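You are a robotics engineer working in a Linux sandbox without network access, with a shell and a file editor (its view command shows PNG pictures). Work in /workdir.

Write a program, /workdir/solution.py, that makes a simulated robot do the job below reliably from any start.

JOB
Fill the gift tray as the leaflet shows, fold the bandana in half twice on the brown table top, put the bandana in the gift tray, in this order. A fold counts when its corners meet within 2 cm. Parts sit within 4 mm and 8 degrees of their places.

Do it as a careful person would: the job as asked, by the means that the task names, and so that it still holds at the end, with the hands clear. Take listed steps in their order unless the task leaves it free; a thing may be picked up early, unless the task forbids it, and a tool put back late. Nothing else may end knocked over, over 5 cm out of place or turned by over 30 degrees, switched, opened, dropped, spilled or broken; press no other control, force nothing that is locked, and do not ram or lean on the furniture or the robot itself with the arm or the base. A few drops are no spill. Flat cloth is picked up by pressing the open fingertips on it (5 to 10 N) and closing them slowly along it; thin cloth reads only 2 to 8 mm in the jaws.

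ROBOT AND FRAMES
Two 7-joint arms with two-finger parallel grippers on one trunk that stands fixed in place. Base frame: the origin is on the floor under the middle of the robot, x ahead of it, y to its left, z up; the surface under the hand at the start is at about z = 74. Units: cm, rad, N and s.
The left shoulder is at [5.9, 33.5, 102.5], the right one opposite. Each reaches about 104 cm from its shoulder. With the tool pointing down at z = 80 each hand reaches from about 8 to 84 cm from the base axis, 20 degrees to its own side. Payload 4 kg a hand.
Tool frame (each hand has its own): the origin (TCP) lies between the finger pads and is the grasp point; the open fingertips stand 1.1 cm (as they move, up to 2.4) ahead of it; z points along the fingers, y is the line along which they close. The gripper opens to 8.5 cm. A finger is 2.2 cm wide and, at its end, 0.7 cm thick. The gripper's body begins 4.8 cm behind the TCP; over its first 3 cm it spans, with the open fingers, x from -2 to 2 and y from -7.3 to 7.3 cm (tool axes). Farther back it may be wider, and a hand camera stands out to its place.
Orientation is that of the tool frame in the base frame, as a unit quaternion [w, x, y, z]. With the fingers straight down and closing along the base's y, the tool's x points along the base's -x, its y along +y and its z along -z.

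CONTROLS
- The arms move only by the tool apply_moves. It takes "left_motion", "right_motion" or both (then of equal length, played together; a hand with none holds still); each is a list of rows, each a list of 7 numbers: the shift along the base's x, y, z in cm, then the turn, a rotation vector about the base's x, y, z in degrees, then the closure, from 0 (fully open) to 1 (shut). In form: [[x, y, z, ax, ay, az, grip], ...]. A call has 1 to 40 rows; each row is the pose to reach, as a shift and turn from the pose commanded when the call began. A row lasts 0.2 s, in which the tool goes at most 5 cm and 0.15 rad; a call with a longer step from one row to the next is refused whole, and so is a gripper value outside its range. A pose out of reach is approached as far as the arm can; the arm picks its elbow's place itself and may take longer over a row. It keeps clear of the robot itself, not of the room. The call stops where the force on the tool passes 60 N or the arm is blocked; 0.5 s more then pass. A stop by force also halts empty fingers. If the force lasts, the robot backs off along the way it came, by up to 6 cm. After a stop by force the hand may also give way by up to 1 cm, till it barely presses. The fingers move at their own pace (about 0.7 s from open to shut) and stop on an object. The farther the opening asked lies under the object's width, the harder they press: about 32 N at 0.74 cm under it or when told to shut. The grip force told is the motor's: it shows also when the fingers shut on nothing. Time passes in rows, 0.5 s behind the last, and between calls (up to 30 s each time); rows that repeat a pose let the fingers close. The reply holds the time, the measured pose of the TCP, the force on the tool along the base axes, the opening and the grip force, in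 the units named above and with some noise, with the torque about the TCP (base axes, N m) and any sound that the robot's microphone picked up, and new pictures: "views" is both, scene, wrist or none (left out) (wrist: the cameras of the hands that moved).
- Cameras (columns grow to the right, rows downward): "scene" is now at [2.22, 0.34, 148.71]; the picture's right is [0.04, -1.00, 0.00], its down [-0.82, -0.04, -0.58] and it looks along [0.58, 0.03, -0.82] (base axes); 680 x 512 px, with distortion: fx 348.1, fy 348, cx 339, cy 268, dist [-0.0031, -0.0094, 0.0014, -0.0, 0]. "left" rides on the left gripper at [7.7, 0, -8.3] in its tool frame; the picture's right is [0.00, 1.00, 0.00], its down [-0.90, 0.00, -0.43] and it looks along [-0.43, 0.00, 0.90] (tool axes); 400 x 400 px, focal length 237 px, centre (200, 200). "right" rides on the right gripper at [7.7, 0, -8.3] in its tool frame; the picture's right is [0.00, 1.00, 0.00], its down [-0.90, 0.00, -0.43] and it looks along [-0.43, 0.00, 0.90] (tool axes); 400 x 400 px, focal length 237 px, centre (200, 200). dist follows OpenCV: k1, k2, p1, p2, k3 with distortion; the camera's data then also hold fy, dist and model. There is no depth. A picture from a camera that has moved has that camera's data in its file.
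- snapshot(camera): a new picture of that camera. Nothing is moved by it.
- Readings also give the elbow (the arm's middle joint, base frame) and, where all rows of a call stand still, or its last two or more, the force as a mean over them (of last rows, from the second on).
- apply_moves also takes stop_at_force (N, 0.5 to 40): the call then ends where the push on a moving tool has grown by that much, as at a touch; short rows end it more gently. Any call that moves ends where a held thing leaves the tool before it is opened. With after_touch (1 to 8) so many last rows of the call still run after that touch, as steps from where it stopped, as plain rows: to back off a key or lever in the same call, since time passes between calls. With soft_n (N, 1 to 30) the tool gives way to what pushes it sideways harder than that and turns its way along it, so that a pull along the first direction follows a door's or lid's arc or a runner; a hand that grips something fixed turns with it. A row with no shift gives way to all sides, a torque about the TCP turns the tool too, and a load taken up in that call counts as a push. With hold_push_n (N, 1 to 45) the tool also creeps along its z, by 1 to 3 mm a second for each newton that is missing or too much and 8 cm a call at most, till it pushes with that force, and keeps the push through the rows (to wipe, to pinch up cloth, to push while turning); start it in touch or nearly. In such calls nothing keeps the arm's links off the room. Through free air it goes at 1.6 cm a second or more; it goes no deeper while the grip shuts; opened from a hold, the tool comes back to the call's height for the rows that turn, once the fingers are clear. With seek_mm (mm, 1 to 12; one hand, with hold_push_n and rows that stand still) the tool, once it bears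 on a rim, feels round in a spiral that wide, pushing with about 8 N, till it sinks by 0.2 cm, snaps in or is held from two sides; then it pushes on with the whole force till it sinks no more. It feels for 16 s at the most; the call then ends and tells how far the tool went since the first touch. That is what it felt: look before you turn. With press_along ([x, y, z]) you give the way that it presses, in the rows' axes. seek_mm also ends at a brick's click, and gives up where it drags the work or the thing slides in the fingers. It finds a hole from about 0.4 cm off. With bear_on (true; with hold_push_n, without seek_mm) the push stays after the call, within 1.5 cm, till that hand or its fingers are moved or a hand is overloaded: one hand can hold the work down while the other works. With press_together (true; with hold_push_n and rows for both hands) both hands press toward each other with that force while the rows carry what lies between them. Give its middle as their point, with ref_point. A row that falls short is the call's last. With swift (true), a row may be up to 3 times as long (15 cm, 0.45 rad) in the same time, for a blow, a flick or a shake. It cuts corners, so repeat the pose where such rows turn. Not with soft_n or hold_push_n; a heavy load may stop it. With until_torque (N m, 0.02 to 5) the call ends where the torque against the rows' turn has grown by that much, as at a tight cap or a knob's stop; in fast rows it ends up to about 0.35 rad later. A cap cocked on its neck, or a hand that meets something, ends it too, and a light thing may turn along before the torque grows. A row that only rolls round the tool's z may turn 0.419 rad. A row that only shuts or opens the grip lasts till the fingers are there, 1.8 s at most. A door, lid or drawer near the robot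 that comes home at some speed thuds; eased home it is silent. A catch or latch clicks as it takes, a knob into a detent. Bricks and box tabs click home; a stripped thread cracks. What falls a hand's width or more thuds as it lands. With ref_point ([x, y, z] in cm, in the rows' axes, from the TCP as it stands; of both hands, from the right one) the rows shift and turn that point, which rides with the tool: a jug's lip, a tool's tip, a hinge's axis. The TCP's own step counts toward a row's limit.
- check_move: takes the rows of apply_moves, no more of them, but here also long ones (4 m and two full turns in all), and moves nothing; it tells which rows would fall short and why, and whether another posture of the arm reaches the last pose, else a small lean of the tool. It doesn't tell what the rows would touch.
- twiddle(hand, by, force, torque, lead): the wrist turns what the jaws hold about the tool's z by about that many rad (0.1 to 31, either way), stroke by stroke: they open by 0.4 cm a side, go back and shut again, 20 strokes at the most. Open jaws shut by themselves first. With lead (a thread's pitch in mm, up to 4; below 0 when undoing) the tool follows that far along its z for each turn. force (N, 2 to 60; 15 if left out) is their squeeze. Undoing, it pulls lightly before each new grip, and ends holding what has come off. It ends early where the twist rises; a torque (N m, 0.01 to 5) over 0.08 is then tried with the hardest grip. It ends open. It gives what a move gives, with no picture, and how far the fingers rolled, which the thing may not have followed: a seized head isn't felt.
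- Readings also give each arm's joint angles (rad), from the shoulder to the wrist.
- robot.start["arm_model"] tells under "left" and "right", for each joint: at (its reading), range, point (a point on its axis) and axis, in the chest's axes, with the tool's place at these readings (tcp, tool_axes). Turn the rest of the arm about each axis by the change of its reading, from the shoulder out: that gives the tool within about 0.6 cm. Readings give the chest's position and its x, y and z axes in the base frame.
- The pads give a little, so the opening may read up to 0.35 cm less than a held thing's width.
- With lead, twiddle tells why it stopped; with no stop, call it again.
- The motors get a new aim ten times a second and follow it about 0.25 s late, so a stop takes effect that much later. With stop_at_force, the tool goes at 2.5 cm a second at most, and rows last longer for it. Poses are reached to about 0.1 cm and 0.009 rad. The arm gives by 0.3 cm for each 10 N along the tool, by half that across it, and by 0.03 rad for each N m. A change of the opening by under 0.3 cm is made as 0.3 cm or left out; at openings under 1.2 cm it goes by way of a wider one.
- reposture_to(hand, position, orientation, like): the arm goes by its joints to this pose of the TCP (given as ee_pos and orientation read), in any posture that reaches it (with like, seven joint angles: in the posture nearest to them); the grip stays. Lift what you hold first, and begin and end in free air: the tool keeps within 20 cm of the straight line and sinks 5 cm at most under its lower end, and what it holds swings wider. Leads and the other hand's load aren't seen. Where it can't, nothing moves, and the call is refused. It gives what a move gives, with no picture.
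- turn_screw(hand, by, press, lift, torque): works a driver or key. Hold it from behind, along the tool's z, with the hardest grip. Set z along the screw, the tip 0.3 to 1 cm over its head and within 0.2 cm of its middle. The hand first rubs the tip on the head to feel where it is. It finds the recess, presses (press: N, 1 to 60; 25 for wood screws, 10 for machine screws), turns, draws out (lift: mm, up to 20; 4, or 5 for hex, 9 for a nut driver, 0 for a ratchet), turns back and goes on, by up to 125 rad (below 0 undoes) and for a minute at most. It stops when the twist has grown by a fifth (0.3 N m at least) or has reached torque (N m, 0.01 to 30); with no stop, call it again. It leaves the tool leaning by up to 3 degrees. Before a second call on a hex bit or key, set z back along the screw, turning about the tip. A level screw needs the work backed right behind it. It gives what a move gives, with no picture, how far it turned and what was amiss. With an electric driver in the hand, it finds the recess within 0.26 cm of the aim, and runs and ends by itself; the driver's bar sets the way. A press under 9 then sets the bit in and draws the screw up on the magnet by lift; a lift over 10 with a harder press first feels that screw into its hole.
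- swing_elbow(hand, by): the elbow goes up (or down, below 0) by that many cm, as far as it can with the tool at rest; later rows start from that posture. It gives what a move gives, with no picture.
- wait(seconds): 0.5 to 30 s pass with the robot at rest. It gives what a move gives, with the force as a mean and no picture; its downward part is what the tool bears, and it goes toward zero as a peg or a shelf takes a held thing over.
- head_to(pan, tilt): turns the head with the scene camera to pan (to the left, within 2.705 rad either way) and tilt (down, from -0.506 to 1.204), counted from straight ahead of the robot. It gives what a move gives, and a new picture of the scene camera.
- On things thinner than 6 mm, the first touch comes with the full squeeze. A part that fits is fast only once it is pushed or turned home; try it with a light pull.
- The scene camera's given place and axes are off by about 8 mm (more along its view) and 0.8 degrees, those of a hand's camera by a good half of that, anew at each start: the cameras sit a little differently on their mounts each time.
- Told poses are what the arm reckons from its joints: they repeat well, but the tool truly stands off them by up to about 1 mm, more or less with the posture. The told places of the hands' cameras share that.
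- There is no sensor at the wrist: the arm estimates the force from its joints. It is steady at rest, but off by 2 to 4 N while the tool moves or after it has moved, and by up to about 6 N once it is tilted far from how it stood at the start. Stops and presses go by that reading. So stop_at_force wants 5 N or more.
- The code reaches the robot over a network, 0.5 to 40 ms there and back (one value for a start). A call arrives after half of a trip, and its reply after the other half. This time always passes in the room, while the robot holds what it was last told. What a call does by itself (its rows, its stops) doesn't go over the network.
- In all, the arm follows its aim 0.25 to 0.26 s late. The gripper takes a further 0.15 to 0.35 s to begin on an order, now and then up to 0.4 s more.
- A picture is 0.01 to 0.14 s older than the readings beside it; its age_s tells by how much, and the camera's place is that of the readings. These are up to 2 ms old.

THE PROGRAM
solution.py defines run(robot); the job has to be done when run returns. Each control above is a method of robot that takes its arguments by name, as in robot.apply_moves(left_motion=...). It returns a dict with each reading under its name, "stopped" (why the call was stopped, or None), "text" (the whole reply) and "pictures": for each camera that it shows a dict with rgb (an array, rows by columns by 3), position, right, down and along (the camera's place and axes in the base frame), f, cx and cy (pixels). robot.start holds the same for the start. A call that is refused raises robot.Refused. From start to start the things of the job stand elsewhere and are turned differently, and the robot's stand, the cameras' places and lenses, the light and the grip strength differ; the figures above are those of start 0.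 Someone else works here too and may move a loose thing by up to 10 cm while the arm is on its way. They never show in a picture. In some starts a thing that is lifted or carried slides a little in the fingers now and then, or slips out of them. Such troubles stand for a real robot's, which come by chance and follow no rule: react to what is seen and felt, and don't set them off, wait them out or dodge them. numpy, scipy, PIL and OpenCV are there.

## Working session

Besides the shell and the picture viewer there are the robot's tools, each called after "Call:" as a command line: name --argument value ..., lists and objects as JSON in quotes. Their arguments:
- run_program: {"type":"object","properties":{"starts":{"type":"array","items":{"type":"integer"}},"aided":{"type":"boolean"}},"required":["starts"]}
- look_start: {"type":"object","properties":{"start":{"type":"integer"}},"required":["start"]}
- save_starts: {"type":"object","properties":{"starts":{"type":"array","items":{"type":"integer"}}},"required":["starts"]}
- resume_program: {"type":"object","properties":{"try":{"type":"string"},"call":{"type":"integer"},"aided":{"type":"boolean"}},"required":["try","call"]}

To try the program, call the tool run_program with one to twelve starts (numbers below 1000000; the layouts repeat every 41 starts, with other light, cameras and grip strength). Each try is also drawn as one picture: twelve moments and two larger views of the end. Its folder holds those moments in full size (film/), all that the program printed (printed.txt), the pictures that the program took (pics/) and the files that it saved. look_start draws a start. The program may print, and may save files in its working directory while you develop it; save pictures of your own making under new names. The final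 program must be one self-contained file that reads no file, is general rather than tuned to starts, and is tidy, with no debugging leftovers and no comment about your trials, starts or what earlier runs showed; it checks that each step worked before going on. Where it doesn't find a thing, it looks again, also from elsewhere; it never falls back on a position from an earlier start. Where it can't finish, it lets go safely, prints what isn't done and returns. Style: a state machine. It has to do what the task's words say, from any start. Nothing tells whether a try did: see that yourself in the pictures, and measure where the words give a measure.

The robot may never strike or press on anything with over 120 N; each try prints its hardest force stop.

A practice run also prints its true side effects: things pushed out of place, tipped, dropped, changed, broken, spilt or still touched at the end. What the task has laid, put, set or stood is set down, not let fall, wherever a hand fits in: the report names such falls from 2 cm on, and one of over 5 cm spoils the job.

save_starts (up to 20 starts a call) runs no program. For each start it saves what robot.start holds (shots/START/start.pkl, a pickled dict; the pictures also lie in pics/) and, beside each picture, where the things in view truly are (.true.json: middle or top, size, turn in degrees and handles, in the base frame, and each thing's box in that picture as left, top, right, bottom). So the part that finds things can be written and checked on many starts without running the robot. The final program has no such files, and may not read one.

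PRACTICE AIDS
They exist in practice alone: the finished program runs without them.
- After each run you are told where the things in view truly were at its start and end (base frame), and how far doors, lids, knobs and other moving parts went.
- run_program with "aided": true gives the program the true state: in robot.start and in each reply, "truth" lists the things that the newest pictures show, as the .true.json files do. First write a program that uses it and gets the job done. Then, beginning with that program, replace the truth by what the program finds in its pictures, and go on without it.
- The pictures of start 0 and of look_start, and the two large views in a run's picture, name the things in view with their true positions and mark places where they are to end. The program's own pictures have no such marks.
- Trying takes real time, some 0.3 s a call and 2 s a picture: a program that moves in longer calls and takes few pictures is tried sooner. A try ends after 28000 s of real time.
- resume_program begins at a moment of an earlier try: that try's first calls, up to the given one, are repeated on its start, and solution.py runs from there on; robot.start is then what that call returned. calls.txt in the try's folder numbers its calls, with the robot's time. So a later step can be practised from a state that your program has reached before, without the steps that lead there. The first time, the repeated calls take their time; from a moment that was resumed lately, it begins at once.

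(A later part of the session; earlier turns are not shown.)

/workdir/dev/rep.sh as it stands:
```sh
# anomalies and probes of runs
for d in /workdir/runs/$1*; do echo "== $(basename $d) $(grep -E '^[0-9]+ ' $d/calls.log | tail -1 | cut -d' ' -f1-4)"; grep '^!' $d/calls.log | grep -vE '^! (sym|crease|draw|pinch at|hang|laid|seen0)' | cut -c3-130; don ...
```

Call:
run_program --starts '[206,207,212,213,229,230,232,237]' --aided true

```text
start 206: the program ran to its end; ended at 851 s after 474 calls; force stops 0; side effects: none; picture: runs/121_start206/film.png
truly, at the start (base frame, cm): gift tray middle [57.3, -46.0, 75.5], turned 7.0 degrees; divider bar middle [75.4, -11.4, 75.8], turned 138.0 degrees; velvet insert middle [58.5, -18.8, 77.3], turned -88.0 degrees; yellow miniature middle [72.9, -23.9, 76.5], turned 59.0 degrees; green miniature middle [47.9, -17.9, 76.5], turned -78.0 degrees; blue miniature middle [48.7, -13.5, 76.5], turned 12.0 degrees; pink miniature middle [44.1, 0.3, 76.5], turned 64.0 degrees; hand cream pot middle [38.7, -20.5, 75.6], turned -6.0 degrees; gold scarf ring middle [37.2, -8.1, 74.7], turned -85.0 degrees; silver scarf ring middle [45.9, -23.4, 74.7], turned 53.0 degrees; bandana middle [56.5, 23.1, 74.2], its own corners [[38.4, 37.1, 74.2], [42.0, 5.5, 74.1], [74.4, 8.2, 74.3], [71.2, 41.1, 74.1]], 94% lying open; brown table top top [70.5, -8.0, 74.0], turned -90.0 degrees; gift tray top [57.7, -49.8, 74.4], turned 7.0 degrees; leaflet middle [86.6, -43.8, 87.3], turned -91.0 degrees
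truly, at the end (base frame, cm): gift tray middle [56.2, -45.9, 75.5], turned 8.0 degrees; divider bar middle [55.3, -39.1, 76.2], turned 8.0 degrees; velvet insert middle [54.6, -35.0, 77.7], turned 8.0 degrees; yellow miniature middle [46.5, -36.2, 79.1], turned 8.0 degrees; green miniature middle [49.5, -35.7, 79.1], turned -172.0 degrees; blue miniature middle [52.6, -35.2, 79.1], turned 8.0 degrees; pink miniature middle [55.7, -34.8, 79.1], turned 8.0 degrees; hand cream pot middle [59.2, -34.3, 78.2], turned -16.0 degrees; gold scarf ring middle [62.8, -33.8, 78.9], turned -82.0 degrees; silver scarf ring middle [63.0, -33.8, 80.4], turned 59.0 degrees; bandana middle [56.6, -49.8, 74.8], its own corners [[65.8, -56.4, 74.8], [65.7, -56.4, 74.7], [65.7, -56.5, 74.5], [65.8, -56.6, 75.0]], 25% lying open; brown table top top [70.5, -8.0, 74.0], turned -90.0 degrees; gift tray top [56.7, -49.6, 74.4], turned 8.0 degrees
ok
! END insert -0.07 0.16 -0.00 | cloth 0.5 at -0.1 -0.0 top 76.5 real 1593

start 207: the program ran to its end; ended at 514 s after 286 calls; force stops 0; side effects: none; picture: runs/121_start207/film.png
truly, at the start (base frame, cm): gift tray middle [57.9, -38.5, 75.5], turned 36.0 degrees; divider bar middle [71.0, -6.2, 75.8], turned -79.0 degrees; velvet insert middle [60.9, -7.8, 77.3], turned 102.0 degrees; yellow miniature middle [45.5, -16.4, 76.5], turned -23.0 degrees; green miniature middle [59.6, 6.5, 76.5], turned -171.0 degrees; blue miniature middle [46.6, -8.0, 76.5], turned 9.0 degrees; pink miniature middle [78.3, -12.3, 76.5], turned -88.0 degrees; hand cream pot middle [45.3, -1.7, 75.6], turned 156.0 degrees; gold scarf ring middle [52.1, 4.0, 74.7], turned -161.0 degrees; silver scarf ring middle [52.9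, -16.5, 74.7], turned 4.0 degrees; bandana middle [62.0, 34.3, 74.2], its own corners [[40.8, 42.9, 74.2], [52.7, 13.5, 74.1], [83.2, 24.7, 74.3], [71.4, 55.6, 74.1]], 94% lying open; brown table top top [75.5, 2.0, 74.0], turned -90.0 degrees; gift tray top [60.2, -41.6, 74.4], turned 36.0 degrees
truly, at the end (base frame, cm): gift tray middle [57.9, -38.1, 75.5], turned 36.0 degrees; divider bar middle [53.9, -32.6, 76.2], turned 37.0 degrees; velvet insert middle [51.6, -29.1, 77.7], turned 36.0 degrees; yellow miniature middle [44.9, -33.9, 79.1], turned 37.0 degrees; green miniature middle [47.4, -32.1, 79.1], turned -143.0 degrees; blue miniature middle [49.9, -30.3, 79.1], turned 36.0 degrees; pink miniature middle [52.4, -28.5, 79.1], turned -144.0 degrees; hand cream pot middle [55.3, -26.4, 78.2], turned 165.0 degrees; gold scarf ring middle [58.3, -24.2, 78.9], turned -150.0 degrees; silver scarf ring middle [58.2, -24.2, 80.4], turned 10.0 degrees; bandana middle [60.3, -41.5, 74.8], its own corners [[71.4, -43.6, 74.8], [71.3, -43.7, 74.7], [71.5, -43.7, 74.5], [71.5, -43.7, 75.0]], 26% lying open; brown table top top [75.5, 2.0, 74.0], turned -90.0 degrees; gift tray top [60.2, -41.1, 74.4], turned 36.0 degrees
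ok
! END insert 0.19 0.12 -0.00 pot -0.17 0.01 -0.00 silver ring -0.17 0.08 0.00 | cloth 0.5 at -0.1 -0.3 top 76.5 real 1075

start 212: the program ran to its end; ended at 128 s after 71 calls; force stops 0; side effects: none; picture: runs/121_start212/film.png
truly, at the start (base frame, cm): gift tray middle [71.5, -43.1, 75.5], turned -87.0 degrees; divider bar middle [73.5, -10.2, 75.8], turned -85.0 degrees; velvet insert middle [65.7, -14.4, 77.3], turned -87.0 degrees; yellow miniature middle [54.0, -24.9, 76.5], turned -10.0 degrees; green miniature middle [85.4, -10.3, 76.5], turned -1.0 degrees; blue miniature middle [51.4, -20.3, 76.5], turned -172.0 degrees; pink miniature middle [55.2, -16.7, 76.5], turned 81.0 degrees; hand cream pot middle [53.5, -7.3, 75.6], turned 42.0 degrees; gold scarf ring middle [65.4, 3.3, 74.7], turned -68.0 degrees; silver scarf ring middle [87.1, -4.9, 74.7], turned -6.0 degrees; bandana middle [62.2, 27.2, 74.2], its own corners [[44.5, 41.7, 74.2], [47.2, 10.1, 74.1], [79.7, 11.9, 74.3], [77.4, 44.9, 74.1]], 94% lying open; brown table top top [80.5, -3.0, 74.0], turned -90.0 degrees; gift tray top [67.7, -43.3, 74.4], turned -87.0 degrees
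truly, at the end (base frame, cm): gift tray middle [71.5, -43.1, 75.5], turned -87.0 degrees; divider bar middle [73.5, -10.2, 75.8], turned -85.0 degrees; velvet insert middle [65.7, -14.4, 77.3], turned -87.0 degrees; yellow miniature middle [54.0, -24.9, 76.5], turned -10.0 degrees; green miniature middle [85.4, -10.3, 76.5], turned -1.0 degrees; blue miniature middle [51.4, -20.3, 76.5], turned -172.0 degrees; pink miniature middle [55.2, -16.7, 76.5], turned 81.0 degrees; hand cream pot middle [53.5, -7.3, 75.6], turned 42.0 degrees; gold scarf ring middle [65.4, 3.3, 74.7], turned -68.0 degrees; silver scarf ring middle [87.1, -4.9, 74.7], turned -6.0 degrees; bandana middle [62.2, 27.2, 74.2], its own corners [[44.5, 41.7, 74.2], [47.2, 10.1, 74.1], [79.7, 11.9, 74.3], [77.4, 44.9, 74.1]], 94% lying open; brown table top top [80.5, -3.0, 74.0], turned -90.0 degrees; gift tray top [67.7, -43.3, 74.4], turned -87.0 degrees
ok
! GAVE UP seating the divider
! END divider -32.75 -3.21 -0.40 insert -28.96 -15.15 -0.40 yellow 18.07 -12.23 -2.60 green 2.04 19.89 -2.60 blue 7.14 -14.59 -2.60 pink 0.65 -10.61 -2.60 pot -12.48 -11.81 -2.60 gold ring -26.08 0.63 -4.20 silver ring -16.76 21.87 -5.70 | cloth 46.1 at -70.7 -1.7 top 76.0 real 205

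start 213: the program ran to its end; ended at 497 s after 277 calls; force stops 0; side effects: none; picture: runs/121_start213/film.png
truly, at the start (base frame, cm): gift tray middle [57.8, -48.9, 75.5], turned 6.0 degrees; divider bar middle [66.5, -15.0, 75.8], turned -90.0 degrees; velvet insert middle [61.4, -8.4, 77.3], turned -91.0 degrees; yellow miniature middle [72.1, -7.2, 76.5], turned -56.0 degrees; green miniature middle [41.7, -20.8, 76.5], turned -118.0 degrees; blue miniature middle [54.8, -22.7, 76.5], turned 40.0 degrees; pink miniature middle [43.1, -3.2, 76.5], turned -115.0 degrees; hand cream pot middle [49.6, -17.1, 75.6], turned -45.0 degrees; gold scarf ring middle [38.4, -13.3, 74.7], turned 14.0 degrees; silver scarf ring middle [35.6, -1.4, 74.7], turned 111.0 degrees; bandana middle [59.6, 22.8, 74.2], its own corners [[39.4, 33.6, 74.2], [48.2, 3.1, 74.1], [79.8, 11.2, 74.3], [71.1, 43.1, 74.1]], 94% lying open; brown table top top [70.5, -8.0, 74.0], turned -90.0 degrees; gift tray top [58.2, -52.7, 74.4], turned 6.0 degrees; leaflet middle [86.3, -37.3, 87.3], turned -77.0 degrees
truly, at the end (base frame, cm): gift tray middle [58.3, -48.6, 75.5], turned 5.0 degrees; divider bar middle [57.7, -41.8, 76.2], turned -175.0 degrees; velvet insert middle [57.4, -37.8, 77.7], turned 6.0 degrees; yellow miniature middle [49.1, -38.6, 79.1], turned 5.0 degrees; green miniature middle [52.3, -38.4, 79.1], turned -175.0 degrees; blue miniature middle [55.3, -38.0, 79.1], turned 5.0 degrees; pink miniature middle [58.4, -37.8, 79.1], turned -174.0 degrees; hand cream pot middle [62.0, -37.4, 78.2], turned -47.0 degrees; gold scarf ring middle [65.7, -37.0, 78.9], turned 21.0 degrees; silver scarf ring middle [65.6, -37.1, 80.4], turned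 119.0 degrees; bandana middle [58.2, -52.1, 74.8], its own corners [[50.2, -45.7, 74.8], [48.7, -44.3, 74.6], [49.1, -44.1, 74.5], [50.3, -45.3, 75.1]], 27% lying open; brown table top top [70.5, -8.0, 74.0], turned -90.0 degrees; gift tray top [58.6, -52.4, 74.4], turned 5.0 degrees
ok
! END insert 0.04 -0.02 -0.00 yellow -0.14 0.07 -0.00 pot -0.13 -0.08 -0.00 silver ring -0.16 -0.16 0.00 | cloth 2.1 at -0.4 0.4 top 76.5 real 1084

start 229: the program ran to its end; ended at 391 s after 154 calls; force stops 0; side effects: gift scent yellow on the floor; picture: runs/121_start229/film.png
truly, at the start (base frame, cm): gift tray middle [66.5, -36.8, 75.5], turned -18.0 degrees; divider bar middle [82.8, 1.7, 75.8], turned -77.0 degrees; velvet insert middle [69.4, -0.4, 77.3], turned -70.0 degrees; yellow miniature middle [52.8, 0.1, 76.5], turned 79.0 degrees; green miniature middle [59.7, -6.4, 76.5], turned -10.0 degrees; blue miniature middle [57.8, -0.6, 76.5], turned -94.0 degrees; pink miniature middle [57.4, -14.4, 76.5], turned 97.0 degrees; hand cream pot middle [50.8, 7.6, 75.6], turned 108.0 degrees; gold scarf ring middle [54.3, -7.6, 74.7], turned -176.0 degrees; silver scarf ring middle [49.7, -12.0, 74.7], turned 96.0 degrees; bandana middle [69.4, 32.8, 74.2], its own corners [[50.8, 46.1, 74.2], [55.6, 14.7, 74.1], [87.9, 18.7, 74.3], [83.4, 51.4, 74.1]], 94% lying open; brown table top top [80.5, 2.0, 74.0], turned -90.0 degrees; gift tray top [65.3, -40.4, 74.4], turned -18.0 degrees
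truly, at the end (base frame, cm): gift tray middle [62.4, -36.8, 75.5], turned -18.0 degrees; divider bar middle [52.2, -6.8, 74.6], turned -60.0 degrees; velvet insert middle [49.1, -10.5, 77.3], turned -60.0 degrees; yellow miniature middle [60.4, -27.7, 1.2], turned -85.0 degrees; green miniature middle [46.7, -13.6, 76.5], turned -60.0 degrees; blue miniature middle [43.6, -8.2, 76.5], turned -60.0 degrees; pink miniature middle [49.4, -18.2, 76.5], turned 120.0 degrees; hand cream pot middle [50.8, 7.6, 75.6], turned 108.0 degrees; gold scarf ring middle [44.9, -11.4, 74.7], turned 165.0 degrees; silver scarf ring middle [44.9, -14.6, 74.7], turned 105.0 degrees; bandana middle [69.4, 32.8, 74.2], its own corners [[50.8, 46.1, 74.2], [55.6, 14.7, 74.1], [87.9, 18.7, 74.3], [83.4, 51.4, 74.1]], 94% lying open; brown table top top [80.5, 2.0, 74.0], turned -90.0 degrees; gift tray top [61.2, -40.4, 74.4], turned -18.0 degrees
ok
! GAVE UP seating the divider
! END divider -18.97 18.45 -1.60 insert -20.78 10.04 -0.40 yellow 28.75 1.19 -77.90 green 6.58 -3.63 -2.60 blue -2.74 -3.61 -2.60 pink 5.72 -3.59 -2.60 pot -19.58 10.52 -2.60 gold ring -9.71 -4.09 -4.20 silver ring -6.94 -5.69 -5.70 | cloth 46.1 at -14.9 72.3 top 76.0 real 629

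start 230: the program ran to its end; ended at 566 s after 324 calls; force stops 0; side effects: none; picture: runs/121_start230/film.png
truly, at the start (base frame, cm): gift tray middle [71.8, -50.7, 75.5], turned -75.0 degrees; divider bar middle [85.5, -23.9, 75.8], turned -94.0 degrees; velvet insert middle [71.1, -18.7, 77.3], turned -78.0 degrees; yellow miniature middle [78.6, -28.4, 76.5], turned 80.0 degrees; green miniature middle [50.1, -34.6, 76.5], turned 139.0 degrees; blue miniature middle [56.7, -11.7, 76.5], turned -170.0 degrees; pink miniature middle [59.8, -22.2, 76.5], turned -94.0 degrees; hand cream pot middle [58.3, -33.0, 75.6], turned 0.0 degrees; gold scarf ring middle [53.7, -20.1, 74.7], turned -81.0 degrees; silver scarf ring middle [61.3, -6.4, 74.7], turned -113.0 degrees; bandana middle [70.2, 19.1, 74.2], its own corners [[52.3, 33.4, 74.2], [55.4, 1.8, 74.1], [87.9, 4.1, 74.3], [85.2, 37.0, 74.1]], 94% lying open; brown table top top [85.5, -13.0, 74.0], turned -90.0 degrees; gift tray top [68.2, -51.8, 74.4], turned -75.0 degrees
truly, at the end (base frame, cm): gift tray middle [71.8, -50.8, 75.5], turned -75.0 degrees; divider bar middle [78.4, -49.0, 76.2], turned 106.0 degrees; velvet insert middle [82.4, -48.0, 77.7], turned -75.0 degrees; yellow miniature middle [80.2, -40.1, 79.1], turned -75.0 degrees; green miniature middle [81.0, -43.0, 79.1], turned 105.0 degrees; blue miniature middle [81.8, -46.0, 79.1], turned 105.0 degrees; pink miniature middle [82.7, -49.1, 79.1], turned -74.0 degrees; hand cream pot middle [83.6, -52.5, 78.2], turned 5.0 degrees; gold scarf ring middle [84.5, -56.1, 78.9], turned -89.0 degrees; silver scarf ring middle [84.5, -56.1, 80.4], turned -93.0 degrees; bandana middle [68.4, -51.6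, 74.8], its own corners [[73.8, -41.8, 74.7], [74.1, -41.9, 74.7], [74.2, -41.8, 74.5], [74.1, -41.8, 75.0]], 26% lying open; brown table top top [85.5, -13.0, 74.0], turned -90.0 degrees; gift tray top [68.2, -51.8, 74.4], turned -75.0 degrees
ok
! END insert 0.04 0.10 -0.00 | cloth 0.5 at -0.1 0.4 top 76.5 real 1169

start 232: the program ran to its end; ended at 773 s after 455 calls; force stops 0; side effects: none; picture: runs/121_start232/film.png
truly, at the start (base frame, cm): gift tray middle [63.5, -60.8, 75.5], turned 166.0 degrees; divider bar middle [70.8, -25.7, 75.8], turned -88.0 degrees; velvet insert middle [63.2, -25.9, 77.3], turned 93.0 degrees; yellow miniature middle [56.1, -28.2, 76.5], turned 3.0 degrees; green miniature middle [76.1, -29.4, 76.5], turned -67.0 degrees; blue miniature middle [60.1, -11.8, 76.5], turned -132.0 degrees; pink miniature middle [51.0, -29.0, 76.5], turned 129.0 degrees; hand cream pot middle [45.1, -33.6, 75.6], turned 11.0 degrees; gold scarf ring middle [46.1, -26.1, 74.7], turned -127.0 degrees; silver scarf ring middle [75.2, -15.5, 74.7], turned -7.0 degrees; bandana middle [63.0, 15.2, 74.2], its own corners [[46.0, 30.5, 74.2], [47.2, -1.2, 74.1], [79.8, -0.9, 74.3], [79.0, 32.2, 74.1]], 93% lying open; brown table top top [75.5, -18.0, 74.0], turned -90.0 degrees; gift tray top [64.4, -57.1, 74.4], turned 166.0 degrees
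truly, at the end (base frame, cm): gift tray middle [59.4, -56.1, 75.5], turned 166.0 degrees; divider bar middle [57.8, -62.7, 76.2], turned 167.0 degrees; velvet insert middle [56.9, -66.8, 77.7], turned 166.0 degrees; yellow miniature middle [64.8, -68.8, 79.1], turned -14.0 degrees; green miniature middle [61.9, -68.0, 79.1], turned -13.0 degrees; blue miniature middle [58.9, -67.3, 79.1], turned 166.0 degrees; pink miniature middle [54.9, -66.4, 79.4], turned 166.0 degrees; hand cream pot middle [45.1, -33.6, 75.6], turned 11.0 degrees; gold scarf ring middle [46.1, -26.1, 74.7], turned -127.0 degrees; silver scarf ring middle [75.2, -15.5, 74.7], turned -7.0 degrees; bandana middle [63.0, 15.2, 74.2], its own corners [[46.0, 30.5, 74.2], [47.2, -1.2, 74.1], [79.8, -0.9, 74.3], [79.0, 32.2, 74.1]], 93% lying open; brown table top top [75.5, -18.0, 74.0], turned -90.0 degrees; gift tray top [60.3, -52.4, 74.4], turned 166.0 degrees
ok
! GAVE UP seating the pink
! END insert -0.16 0.13 -0.00 pink 0.94 0.10 0.30 pot 14.73 -29.36 -2.60 gold ring 11.94 -36.88 -4.20 silver ring -13.74 -54.20 -5.70 | cloth 46.1 at 13.8 -66.2 top 76.0 real 1147

start 237: the program ran to its end; ended at 495 s after 275 calls; force stops 0; side effects: none; picture: runs/121_start237/film.png
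truly, at the start (base frame, cm): gift tray middle [65.1, -45.0, 75.5], turned -168.0 degrees; divider bar middle [72.9, -12.8, 75.8], turned -90.0 degrees; velvet insert middle [64.6, -8.0, 77.3], turned -79.0 degrees; yellow miniature middle [44.7, -16.7, 76.5], turned -73.0 degrees; green miniature middle [51.2, -24.4, 76.5], turned 79.0 degrees; blue miniature middle [51.4, -7.9, 76.5], turned 84.0 degrees; pink miniature middle [81.9, -12.0, 76.5], turned -179.0 degrees; hand cream pot middle [46.8, -9.5, 75.6], turned 78.0 degrees; gold scarf ring middle [45.0, -3.8, 74.7], turned -76.0 degrees; silver scarf ring middle [77.0, -12.8, 74.7], turned -79.0 degrees; bandana middle [60.9, 23.0, 74.2], its own corners [[40.3, 32.9, 74.2], [50.3, 2.8, 74.1], [81.5, 12.2, 74.3], [71.6, 43.7, 74.1]], 94% lying open; brown table top top [75.5, -8.0, 74.0], turned -90.0 degrees; gift tray top [64.4, -41.2, 74.4], turned -168.0 degrees
truly, at the end (base frame, cm): gift tray middle [65.0, -45.0, 75.5], turned -168.0 degrees; divider bar middle [66.4, -51.6, 76.2], turned 12.0 degrees; velvet insert middle [67.1, -55.8, 77.7], turned -168.0 degrees; yellow miniature middle [75.2, -54.1, 79.1], turned -168.0 degrees; green miniature middle [72.1, -54.7, 79.1], turned 12.0 degrees; blue miniature middle [69.1, -55.3, 79.1], turned 12.0 degrees; pink miniature middle [66.0, -56.0, 79.1], turned -168.0 degrees; hand cream pot middle [62.5, -56.8, 78.2], turned 74.0 degrees; gold scarf ring middle [58.8, -57.5, 78.9], turned -89.0 degrees; silver scarf ring middle [58.9, -57.4, 80.4], turned -75.0 degrees; bandana middle [64.2, -41.2, 74.8], its own corners [[70.3, -31.7, 74.8], [70.4, -31.8, 74.6], [70.6, -31.8, 74.5], [70.4, -31.8, 75.0]], 25% lying open; brown table top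 top [75.5, -8.0, 74.0], turned -90.0 degrees; gift tray top [64.3, -41.3, 74.4], turned -168.0 degrees
ok
! END divider 0.00 -0.18 -0.00 insert 0.19 0.14 -0.00 | cloth 0.5 at -0.0 0.0 top 76.5 real 1104
```

```bash
cd /workdir; sh dev/rep.sh 121 | cut -c1-400; wc -l src/*.py; ls runs | tail -20
```

```text
== 121_start206 474 repos t851.5 r1594
find_parts None the yellow is nowhere to be seen
find_parts None the yellow is nowhere to be seen
find_parts None the yellow is nowhere to be seen
rim green 0 1.31
rim green 1 1.29
rim green 2 1.27
rim green 3 1.18
slid in hand green [-0.   -0.01  0.27] 0.85
rim green 4 1.31
rim green 5 1.1
rim green 6 1.25
set down green [ 55. -11.  74.] -0.37
rim pink 0 1.24
rim pink 1 1.28
rim pink 2 1.31
rim pink 3 1.17
rim pink 4 1.38
rim pot 0 1.45
rim pot 1 1.43
centre [0.28 0.15 0.08]
seen1 pairs 0.4(0.4 0.0 0.2) 0.5(0.4 -0.1 0.2) top 75.0
seen2 1.2 al 0.3 0.3 -0.8 0.2 sd 0.1 0.3 -0.2 -0.2 top 76.2
slid [ 57.76 -45.71] 7 [ 53.76 -45.71] 67 [-0.14 -0.09]
seen2 0.5 al 0.1 -0.1 -0.1 0.1 sd 0.1 0.1 -0.0 -0.2 top 77.1
seen2 0.5 al 0.1 -0.0 -0.1 0.0 sd 0.1 0.1 -0.0 -0.2 top 76.5 0.0
slid [ 54.04 -45.85] 66 [ 56.26 -45.77] 7 [ 0.12 -0.11]
END insert -0.07 0.16 -0.00 | cloth 0.5 at -0.1 -0.0 top 76.5 real 1593
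== 121_start207 286 repos t514.0 r1076
set down pink [52. -5. 74.] -0.02
seen1 pairs 0.4(0.3 0.1 0.2) 0.5(0.4 -0.1 0.2) top 75.0
seen2 0.9 al 0.3 0.1 -0.5 0.2 sd 0.1 0.2 -0.1 -0.2 top 76.0
slid [ 57.99 -37.97] 36 [ 57.99 -37.97] 81 [0.01 0.11]
seen2 0.5 al 0.1 -0.1 0.0 0.0 sd 0.0 0.1 -0.1 -0.1 top 77.1
seen2 0.5 al 0.1 -0.1 -0.0 0.1 sd 0.0 0.1 -0.1 -0.1 top 76.5 0.0
slid [ 58.2  -37.89] 80 [ 57.99 -37.97] 36 [-0.1   0.05]
END insert 0.19 0.12 -0.00 pot -0.17 0.01 -0.00 silver ring -0.17 0.08 0.00 | cloth 0.5 at -0.1 -0.3 top 76.5 real 1075
== 121_start212 71 repos t128.2 r205
find_parts None the green is nowhere to be seen
recover None there is no place to look from
recover None there is no place to look from
recover None there is no place to look from
recover None there is no place to look from
recover None there is no place to look from
recover None there is no place to look from
recover None there is no place to look from
recover None there is no place to look from
recover None there is no place to look from
recover None there is no place to look from
GAVE UP seating the divider
END divider -32.75 -3.21 -0.40 insert -28.96 -15.15 -0.40 yellow 18.07 -12.23 -2.60 green 2.04 19.89 -2.60 blue 7.14 -14.59 -2.6
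== 121_start213 277 repos t497.1 r1085
slid in hand green [0.  0.  0.2] 0.95
slid in hand blue [ 0.   -0.02  0.23] 1.0
slid in hand pink [-0.01 -0.01  0.23] 1.0
rim pink 0 1.13
seen1 pairs 0.4(0.3 -0.1 0.2) 0.4(0.3 -0.2 0.2) top 75.0
seenNone 2.6 al 0.3 0.1 -0.7 0.2 sd 1.2 -0.7 -1.2 0.8 top 76.6
untidy [16.31 17.   17.37 18.48]
slid [ 58.24 -48.54] 6 [ 58.24 -48.54] -69 [ 0.19 -0.13]
seen2 2.0 al -0.6 0.8 0.4 -0.7 sd 0.8 -0.6 -0.8 0.5 top 76.9
seen2 2.0 al -0.6 0.8 0.4 -0.7 sd 0.8 -0.6 -0.8 0.5 top 76.5 0.0
slid [ 58.07 -48.54] -68 [ 58.24 -48.54] 6 [0.11 0.01]
END insert 0.04 -0.02 -0.00 yellow -0.14 0.07 -0.00 pot -0.13 -0.08 -0.00 silver ring -0.16 -0.16 0.00 | cloth 2.1 at -0.4 0.4 t
== 121_start229 154 repos t390.8 r630
slid [ 66.35 -36.81] -18 [ 62.35 -36.81] -18 [-0.29  0.21]
seat_part divider the right hand was stopped: stopped in row 5 (right hand): the held thing left the tool; t
pushed divider [88.37  3.92 76.48] [88.37  3.94 78.45] [40.98 18.59]
pushed divider [87.91  3.7  76.48] [81.59  0.82 76.41] [40.98 18.59]
pushed divider [82.58  1.05 76.55] [78.93 -0.62 76.63] [27.35 12.32]
pushed divider [79.58 -0.3  76.55] [73.16 -3.2  76.56] [27.35 12.32]
pushed divider [74.29 -2.59 76.48] [67.94 -5.39 76.59] [13.67  6.18]
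pushed divider [68.75 -5.07 76.26] [62.43 -7.86 76.33] [0. 0.]
pushed divider [ 69.42 -16.13  76.26] [ 63.79 -12.    76.29] [0. 0.]
pushed divider [60.81 -1.83 76.26] [54.73 -5.39 76.27] [0. 0.]
take_part divider the divider is nowhere to be seen
find_parts divider the divider is nowhere to be seen
GAVE UP seating the divider
END divider -18.97 18.45 -1.60 insert -20.78 10.04 -0.40 yellow 28.75 1.19 -77.90 green 6.58 -3.63 -2.60 blue -2.74 -3.61 -2.60 
== 121_start230 324 repos t565.6 r1170
slid [ 71.84 -50.74] -75 [ 58.06 -48.31] -75 [0.16 0.02]
set_part_down yellow the right hand was stopped: stopped in row 4 (right hand): the held thing left the tool; t
slid in hand yellow [ 0.07 -0.03 -0.23] 0.88
rim yellow 0 1.69
seat_part silver ring the right hand was stopped: stopped in row 7 (right hand): the held thing left the tool; t
lost silver ring
seen1 pairs 0.4(0.3 -0.1 0.3) 0.4(0.4 0.0 0.2) top 75.2
seen2 0.9 al 0.2 0.0 -0.5 0.2 sd 0.1 0.2 -0.1 -0.3 top 76.2
slid [ 58.76 -48.44] -75 [ 58.76 -48.44] -90 [0.23 0.  ]
seen2 0.5 al 0.1 -0.1 -0.0 0.1 sd 0.2 0.0 -0.2 -0.1 top 77.2
seen2 0.5 al 0.0 -0.1 0.0 0.0 sd 0.2 0.0 -0.2 -0.0 top 76.5 0.0
slid [ 58.93 -48.29] -89 [ 71.84 -50.74] -75 [ 0. -0.]
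END insert 0.04 0.10 -0.00 | cloth 0.5 at -0.1 0.4 top 76.5 real 1169
== 121_start232 455 repos t772.8 r1148
slid [ 63.56 -60.7 ] 166 [ 59.06 -55.34] 166 [-0.16  0.02]
seat_part insert the right hand was stopped: stopped in row 5 (right hand): the held thing left the tool; t
slid in hand yellow [-0.05 -0.05  0.26] 0.85
seat_part green the right hand was stopped: stopped in row 10 (right hand): the held thing left the tool; 
rim green 0 1.43
rim green 1 1.39
rim green 2 1.38
seat_part blue the right hand was stopped: stopped in row 16 (right hand): the held thing left the tool; 
seat_part pink the pink has slipped from the fingers
find_parts pink the pink is nowhere to be seen
find_parts pink the pink is nowhere to be seen
find_parts pink the pink is nowhere to be seen
find_parts pink the pink is nowhere to be seen
find_parts pink the pink is nowhere to be seen
find_parts pink the pink is nowhere to be seen
find_parts pink the pink is nowhere to be seen
find_parts pink the pink is nowhere to be seen
find_parts pink the pink is nowhere to be seen
find_parts pink the pink is nowhere to be seen
GAVE UP seating the pink
END insert -0.16 0.13 -0.00 pink 0.94 0.10 0.30 pot 14.73 -29.36 -2.60 gold ring 11.94 -36.88 -4.20 silver ring -13.74 -54.20 -5
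== 121_start237 275 repos t495.4 r1105
slid [ 65.02 -44.92] -168 [ 60.1  -44.05] -168 [0.07 0.09]
slid in hand yellow [-0.01 -0.06 -0.26] 0.85
seen1 pairs 0.4(0.4 -0.1 0.1) 0.5(0.4 0.1 0.2) top 75.0
seen2 0.8 al 0.2 0.1 -0.5 0.1 sd -0.1 0.3 -0.1 -0.2 top 75.9
seen2 0.5 al 0.1 -0.0 -0.1 -0.0 sd 0.1 0.1 -0.2 0.0 top 77.2
seen2 0.5 al 0.1 0.0 -0.1 -0.1 sd 0.1 0.1 -0.2 0.0 top 76.5 0.0
slid [ 60.46 -44.43] -168 [ 65.02 -44.92] -168 [-0.07 -0.09]
END divider 0.00 -0.18 -0.00 insert 0.19 0.14 -0.00 | cloth 0.5 at -0.0 0.0 top 76.5 real 1104
   166 src/a_geom.py
    94 src/b_things.py
   344 src/c_vision.py
   198 src/d_motion.py
   311 src/e_scene.py
   578 src/f_parts.py
   444 src/g_cloth.py
   216 src/h_job.py
  2351 total
112_start12
112_start13
112_start15
112_start16
113_start16
114_start13
115_start13
116_start13
117_start13
118_start13
119_start13
120_start13
121_start206
121_start207
121_start212
121_start213
121_start229
121_start230
121_start232
121_start237
```

```bash
cd /workdir; cat src/a_geom.py src/b_things.py
```

```text
import collections
import functools
import heapq
import itertools

import cv2
import numpy as np
from scipy import ndimage
from scipy.spatial.transform import Rotation

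# ---------------------------------------------------------------- geometry

UP = np.array([0., 0., 1.])
norm = np.linalg.norm


def vec(*values):
    return np.array(values, float)


def unit(v):
    return np.asarray(v, float) / max(norm(v), 1e-9)


def at_height(p, z):
    return vec(p[0], p[1], z)


def at_level(points, z):
    return np.c_[points[:, :2], np.full(len(points), z)]


def level(v):
    return unit(at_height(v, 0))


def heading(v):
    return np.degrees(np.arctan2(v[1], v[0]))


def towards(degrees):
    return vec(np.cos(np.radians(degrees)), np.sin(np.radians(degrees)), 0)


def turn(rotation_vector):
    """The rotation matrix of a rotation vector in degrees."""
    return cv2.Rodrigues(np.radians(np.asarray(rotation_vector, float)))[0]


def turn_of(matrix):
    return Rotation.from_matrix(matrix).as_rotvec(degrees=True)


def angle_between(a, b):
    return np.degrees(np.arccos(np.clip(unit(a) @ unit(b), -1, 1)))


def nearest_turn(angle, reference, period=360):
    return angle + period * round((reference - angle) / period)


class Frame:
    """A rigid placement: frame(points) maps points out of it, a @ b chains two."""

    def __init__(self, p=(0, 0, 0), R=np.eye(3)):
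        self.p, self.R = np.array(p, float), np.array(R, float)

    def __call__(self, points):
        return np.asarray(points, float) @ self.R.T + self.p

    def __matmul__(self, other):
        return Frame(self(other.p), self.R @ other.R)

    @property
    def inv(self):
        return Frame(-self.R.T @ self.p, self.R.T)

    def shifted(self, by):
        return Frame(self.p + by, self.R)

    def turned(self, rotation_vector):
        """Turned about its own origin, by a vector in the outer axes."""
        return Frame(self.p, turn(rotation_vector) @ self.R)


def frame(x=0., y=0., z=0., yaw=0.):
    return Frame((x, y, z), turn((0, 0, yaw)))


class Solid:
    """An upright box or cylinder in the frame of the thing that it belongs to."""

    def __init__(self, x, y, size, z0, z1, colour=None, bore=0.):
        self.round, self.bore = np.isscalar(size), bore
        sx, sy = (size, size) if self.round else size
        self.mid, self.half = vec(x, y, (z0 + z1) / 2), vec(sx, sy, z1 - z0) / 2
        self.colour = colour

    def distance(self, points):
        """How far the points lie outside; below zero inside."""
        q = np.abs(points - self.mid)
        if self.round:
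            q = np.stack([np.hypot(q[..., 0], q[..., 1]), q[..., 2]], -1) - self.half[1:]
        else:
            q = q - self.half
        return norm(np.maximum(q, 0), axis=-1) + np.minimum(q.max(-1), 0)

    def hides(self, points, eye, grow=0.):
        """Whether the solid lies between each point and the eye."""
        o, d, half = points - self.mid, eye - points, self.half + grow
        d = np.where(np.abs(d) < 1e-9, 1e-9, d)
        a, b = (-half - o) / d, (half - o) / d
        enter, leave = np.minimum(a, b).max(1), np.maximum(a, b).min(1)
        if self.round:
            dd, od = (d[:, :2] ** 2).sum(1), (o * d)[:, :2].sum(1)
            root = np.sqrt(np.maximum(od ** 2 - dd * ((o[:, :2] ** 2).sum(1) - half[0] ** 2), 0))
            enter, leave = np.maximum(enter, (-od - root) / dd), np.minimum(leave, (root - od) / dd)
        return np.minimum(leave, 1) > np.maximum(enter, 0)

    def grown(self, by):
        size = 2 * (self.half[0] if self.round else self.half[:2]) + 2 * by
        return Solid(*self.mid[:2], size, self.mid[2] - 1.1 * self.half[2], self.mid[2] + 1.1 * self.half[2], self.colour, self.bore - 2 * by)

    def skin(self, step):
        """Points on the surface, and the outward area vector that each stands for."""
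        def spread(half):
            n = max(2, int(round(2 * half / step)))
            return ((np.arange(n) + .5) / n * 2 - 1) * half, 2 * half / n
        rows = []
        for axis in [2] if self.round else range(3):
            i, j = (axis + 1) % 3, (axis + 2) % 3
            (us, du), (vs, dv) = spread(self.half[i]), spread(self.half[j])
            for u, v, side in itertools.product(us, vs, (-1, 1)):
                if not self.round or self.bore / 2 <= np.hypot(u, v) < self.half[0]:
                    rows.append(np.r_[np.roll([side * self.half[axis], u, v], axis), np.roll([side * du * dv, 0, 0], axis)])
        if self.round:
            (arcs, du), (zs, dv) = spread(np.pi * self.half[0]), spread(self.half[2])
            for arc, z in itertools.product(arcs, zs):
                out = towards(np.degrees(arc / self.half[0]))
                rows.append(np.r_[out * self.half[0] + z * UP, out * du * dv])
        return np.array(rows)[:, :3] + self.mid, np.array(rows)[:, 3:]


def line(a, b, step=.3):
    """An edge as rows of point and direction."""
    a, b = vec(*a), vec(*b)
    n = int(np.clip(norm(b - a) / step, 2, 24))
    margin = min(.25 / norm(b - a), .3)
    return np.c_[a + np.linspace(margin, 1 - margin, n)[:, None] * (b - a), np.tile(unit(b - a), (n, 1))]


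def circle(x, y, z, diameter):
    a = np.linspace(0, 2 * np.pi, int(8 + 8 * diameter), endpoint=False)
    c, s = np.cos(a), np.sin(a)
    return np.c_[x + c * diameter / 2, y + s * diameter / 2, 0 * a + z, -s, c, 0 * a]


def rectangle(x, y, z, size):
    corners = [(x + i * size[0] / 2, y + j * size[1] / 2, z) for i, j in ((-1, -1), (1, -1), (1, 1), (-1, 1))]
    return np.vstack([line(corners[k - 1], corners[k]) for k in range(4)])


def box_edges(size, z0, z1):
    posts = [line((i * size[0] / 2, j * size[1] / 2, z0), (i * size[0] / 2, j * size[1] / 2, z1))
             for i in (-1, 1) for j in (-1, 1)]
    return np.vstack([rectangle(0, 0, z0, size), rectangle(0, 0, z1, size)] + posts)


# ---------------------------------------------------------------- the things (cm)

TABLE = 74.
TRAY_SIZE, TRAY_HEIGHT, TRAY_WALL = (21.8, 28.4), 3., .4
SLOT_Y, INSERT_Y, BED_Y = 6.93, 10.86, -3.9       # the divider, the insert and the bandana in the tray
INSERT_TOP, POCKET_DEPTH, WELL_DEPTH = 3.8, 1.6, 1.6
POCKET_X = {'yellow': -8.2, 'green': -5.1, 'blue': -2., 'pink': 1.1}
WELL_X, PEG_X, PEG_TOP, RING_HEIGHT = 4.75, 8.39, 6.6, 1.5
CLOTH_SIDE, DOT_PITCH = 33., 2.82


class Thing:
    """A rigid thing: its shape and its looks.

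    solids are its body, looks the coloured shapes by which it is found, edges the lines by which it is
    measured, spins the turns about its upright axis that leave it as it was, and rests the ways it may lie
    other than upright. hoops are further edges of a round thing that show when it lies on its side.
    A pale thing's edges are lighter inside than outside, which tells them from others near by."""

    def __init__(self, name, solids, edges, spins=(0,), looks=None, grain=.45, rests=(), hoops=(), pale=False):
        self.name, self.solids, self.edges, self.spins, self.hoops, self.pale = name, solids, np.vstack(edges), spins, hoops, pale
        self.looks, self.grain, self.rests = looks or solids, grain, [Frame(), *rests]
        self.radius = norm(solids[0].mid[:2]) + norm(solids[0].half[:2])
        self.points = np.vstack([solid.skin(.7)[0] for solid in solids] + [self.edges[::2, :3]])

    def on_its_flank(self, pose):
        return self.solids[0].round and abs(pose.R[2, 2]) < .6

    def looks_in(self, pose):
        radius, _, half = self.solids[0].half
        return [Solid(0, 0, 2 * radius, 0, 2 * half, self.looks[0].colour)] if self.on_its_flank(pose) else self.looks

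    def edges_in(self, pose, eye):
        if not self.on_its_flank(pose):
            return self.edges
        local, (radius, _, half) = pose.inv(eye), self.solids[0].half
        spread = np.degrees(np.arccos(radius / max(norm(local[:2]), radius)))
        feet = [radius * towards(heading(local) + side * spread) for side in (1, -1)]
        return np.vstack([self.edges, *self.hoops, *(line(foot, foot + 2 * half * UP, .15) for foot in feet)])

    def distance(self, points, pose):
        local = pose.inv(points)
        return np.min([solid.distance(local) for solid in self.solids], 0)


def lying(rotation_vector, height):
    return Frame(height * UP, turn(rotation_vector))


def upright(pose):
    return pose.R[2, 2] > .8


def alike(pose, other, thing):
    """Whether two poses of a thing are the same for all that matters to a grip."""
    angle = min(norm(turn_of(pose.R @ frame(yaw=spin).R @ other.R.T)) for spin in thing.spins)
    return norm(pose.p - other.p) < .7 and angle < 8


def make_things():
    """Each thing stands on the origin of its own frame."""
    (width, length), any_spin = TRAY_SIZE, range(0, 360, 15)
    walls = [Solid(side * (width - TRAY_WALL) / 2, 0, (TRAY_WALL, length), 0, TRAY_HEIGHT) for side in (-1, 1)]
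    walls += [Solid(0, side * (length - TRAY_WALL) / 2, (width, TRAY_WALL), 0, TRAY_HEIGHT) for side in (-1, 1)]
    ribs = [(i * 10.25, SLOT_Y + j * .85) for i in (-1, 1) for j in (-1, 1)]
    things = [
        Thing('tray', walls + [Solid(0, 0, TRAY_SIZE, 0, TRAY_WALL)] + [Solid(x, y, (.5, .4), 0, TRAY_HEIGHT) for x, y in ribs],
              [box_edges((21.86, 28.4), 0, TRAY_HEIGHT)],
              looks=[Solid(0, 0, TRAY_SIZE, 0, TRAY_HEIGHT, 'pale')], grain=2., pale=True),
        Thing('divider', [Solid(0, 0, (20.9, 1.2), 0, 3.6, 'gold')],
              [box_edges((20.9, 1.22), 0, 3.56)] + [line((x, -.61, z), (x, .61, z), .15) for x in (-10.45, 10.45) for z in (0, 3.56)], (0, 180), grain=.8,
              rests=[lying((90, 0, 0), .6), lying((0, 7.2, 0), 1.3), lying((0, 0, 0), TRAY_HEIGHT - TRAY_WALL)]),
        Thing('insert', [Solid(0, 0, (20, 5.6), 0, INSERT_TOP, 'red'), Solid(PEG_X, 0, 1.5, INSERT_TOP, PEG_TOP, 'red')],
              [box_edges((20, 5.56), 0, INSERT_TOP), circle(WELL_X, 0, INSERT_TOP, 3.3), circle(PEG_X, 0, PEG_TOP, 1.5)]
              + [rectangle(x, 0, INSERT_TOP, (2.48, 1.67)) for x in POCKET_X.values()]
              + [circle(x, -1.85, INSERT_TOP, 1.2) for x in POCKET_X.values()], grain=1.,
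              rests=[lying((90, 0, 0), 2.8), lying((-90, 0, 0), 2.8), lying((0, 171.7, 0), 5.2)]),
        Thing('pot', [Solid(0, 0, 3.2, 0, 3.3)], [circle(0, 0, 0, 3.15), circle(0, 0, 3.2, 3.22)], any_spin,
              looks=[Solid(0, 0, 3.2, 2.2, 3.2, 'pale')], rests=[lying((0, 90, 0), 1.6)],
              hoops=[circle(0, 0, z, 3.2) for z in (2.08, 2.44)]),
        Thing('leaflet', [Solid(0, 0, (42, .4), 0, 29.7)], [line((-21, 0, 0), (21, 0, 0))]),
        Thing('left hand', [Solid(0, 0, (4, 12), -5, 2.5), Solid(0, 0, (8, 14.6), -30, -5), Solid(7.7, 0, (4, 4), -11, -7.5)],
              [line((0, 0, -30), (0, 0, 0))])]
    for colour in POCKET_X:
        body, cap = Solid(0, 0, (2.4, 1.6), 0, 3.5, {'yellow': 'gold', 'pink': 'red'}.get(colour, colour)), Solid(0, 0, 1.3, 3.5, 5, 'gold')
        things.append(Thing(colour, [body, cap], [box_edges((2.37, 1.53), 0, 3.43), circle(0, 0, 4.93, 1.3)], (0, 180),
                            rests=[lying((90, 0, 0), .8), lying((0, 90, 0), 1.2)]))
    for name, looks in (('gold ring', Solid(0, 0, 2.6, .4, RING_HEIGHT, 'gold', 1.5)), ('silver ring', Solid(0, 0, 2.7, 1.4, 1.45, 'pale', 1.8))):
        things.append(Thing(name, [Solid(0, 0, 2.6, 0, RING_HEIGHT)], [circle(0, 0, 1.46, 2.61), circle(0, 0, 1.46, 1.93)],
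                            any_spin, looks=[looks], grain=.3, rests=[lying((0, 90, 0), 1.3)],
                            hoops=[circle(0, 0, .02, 2.61), circle(0, 0, .02, 1.93)]))
    return {thing.name: thing for thing in things}
```

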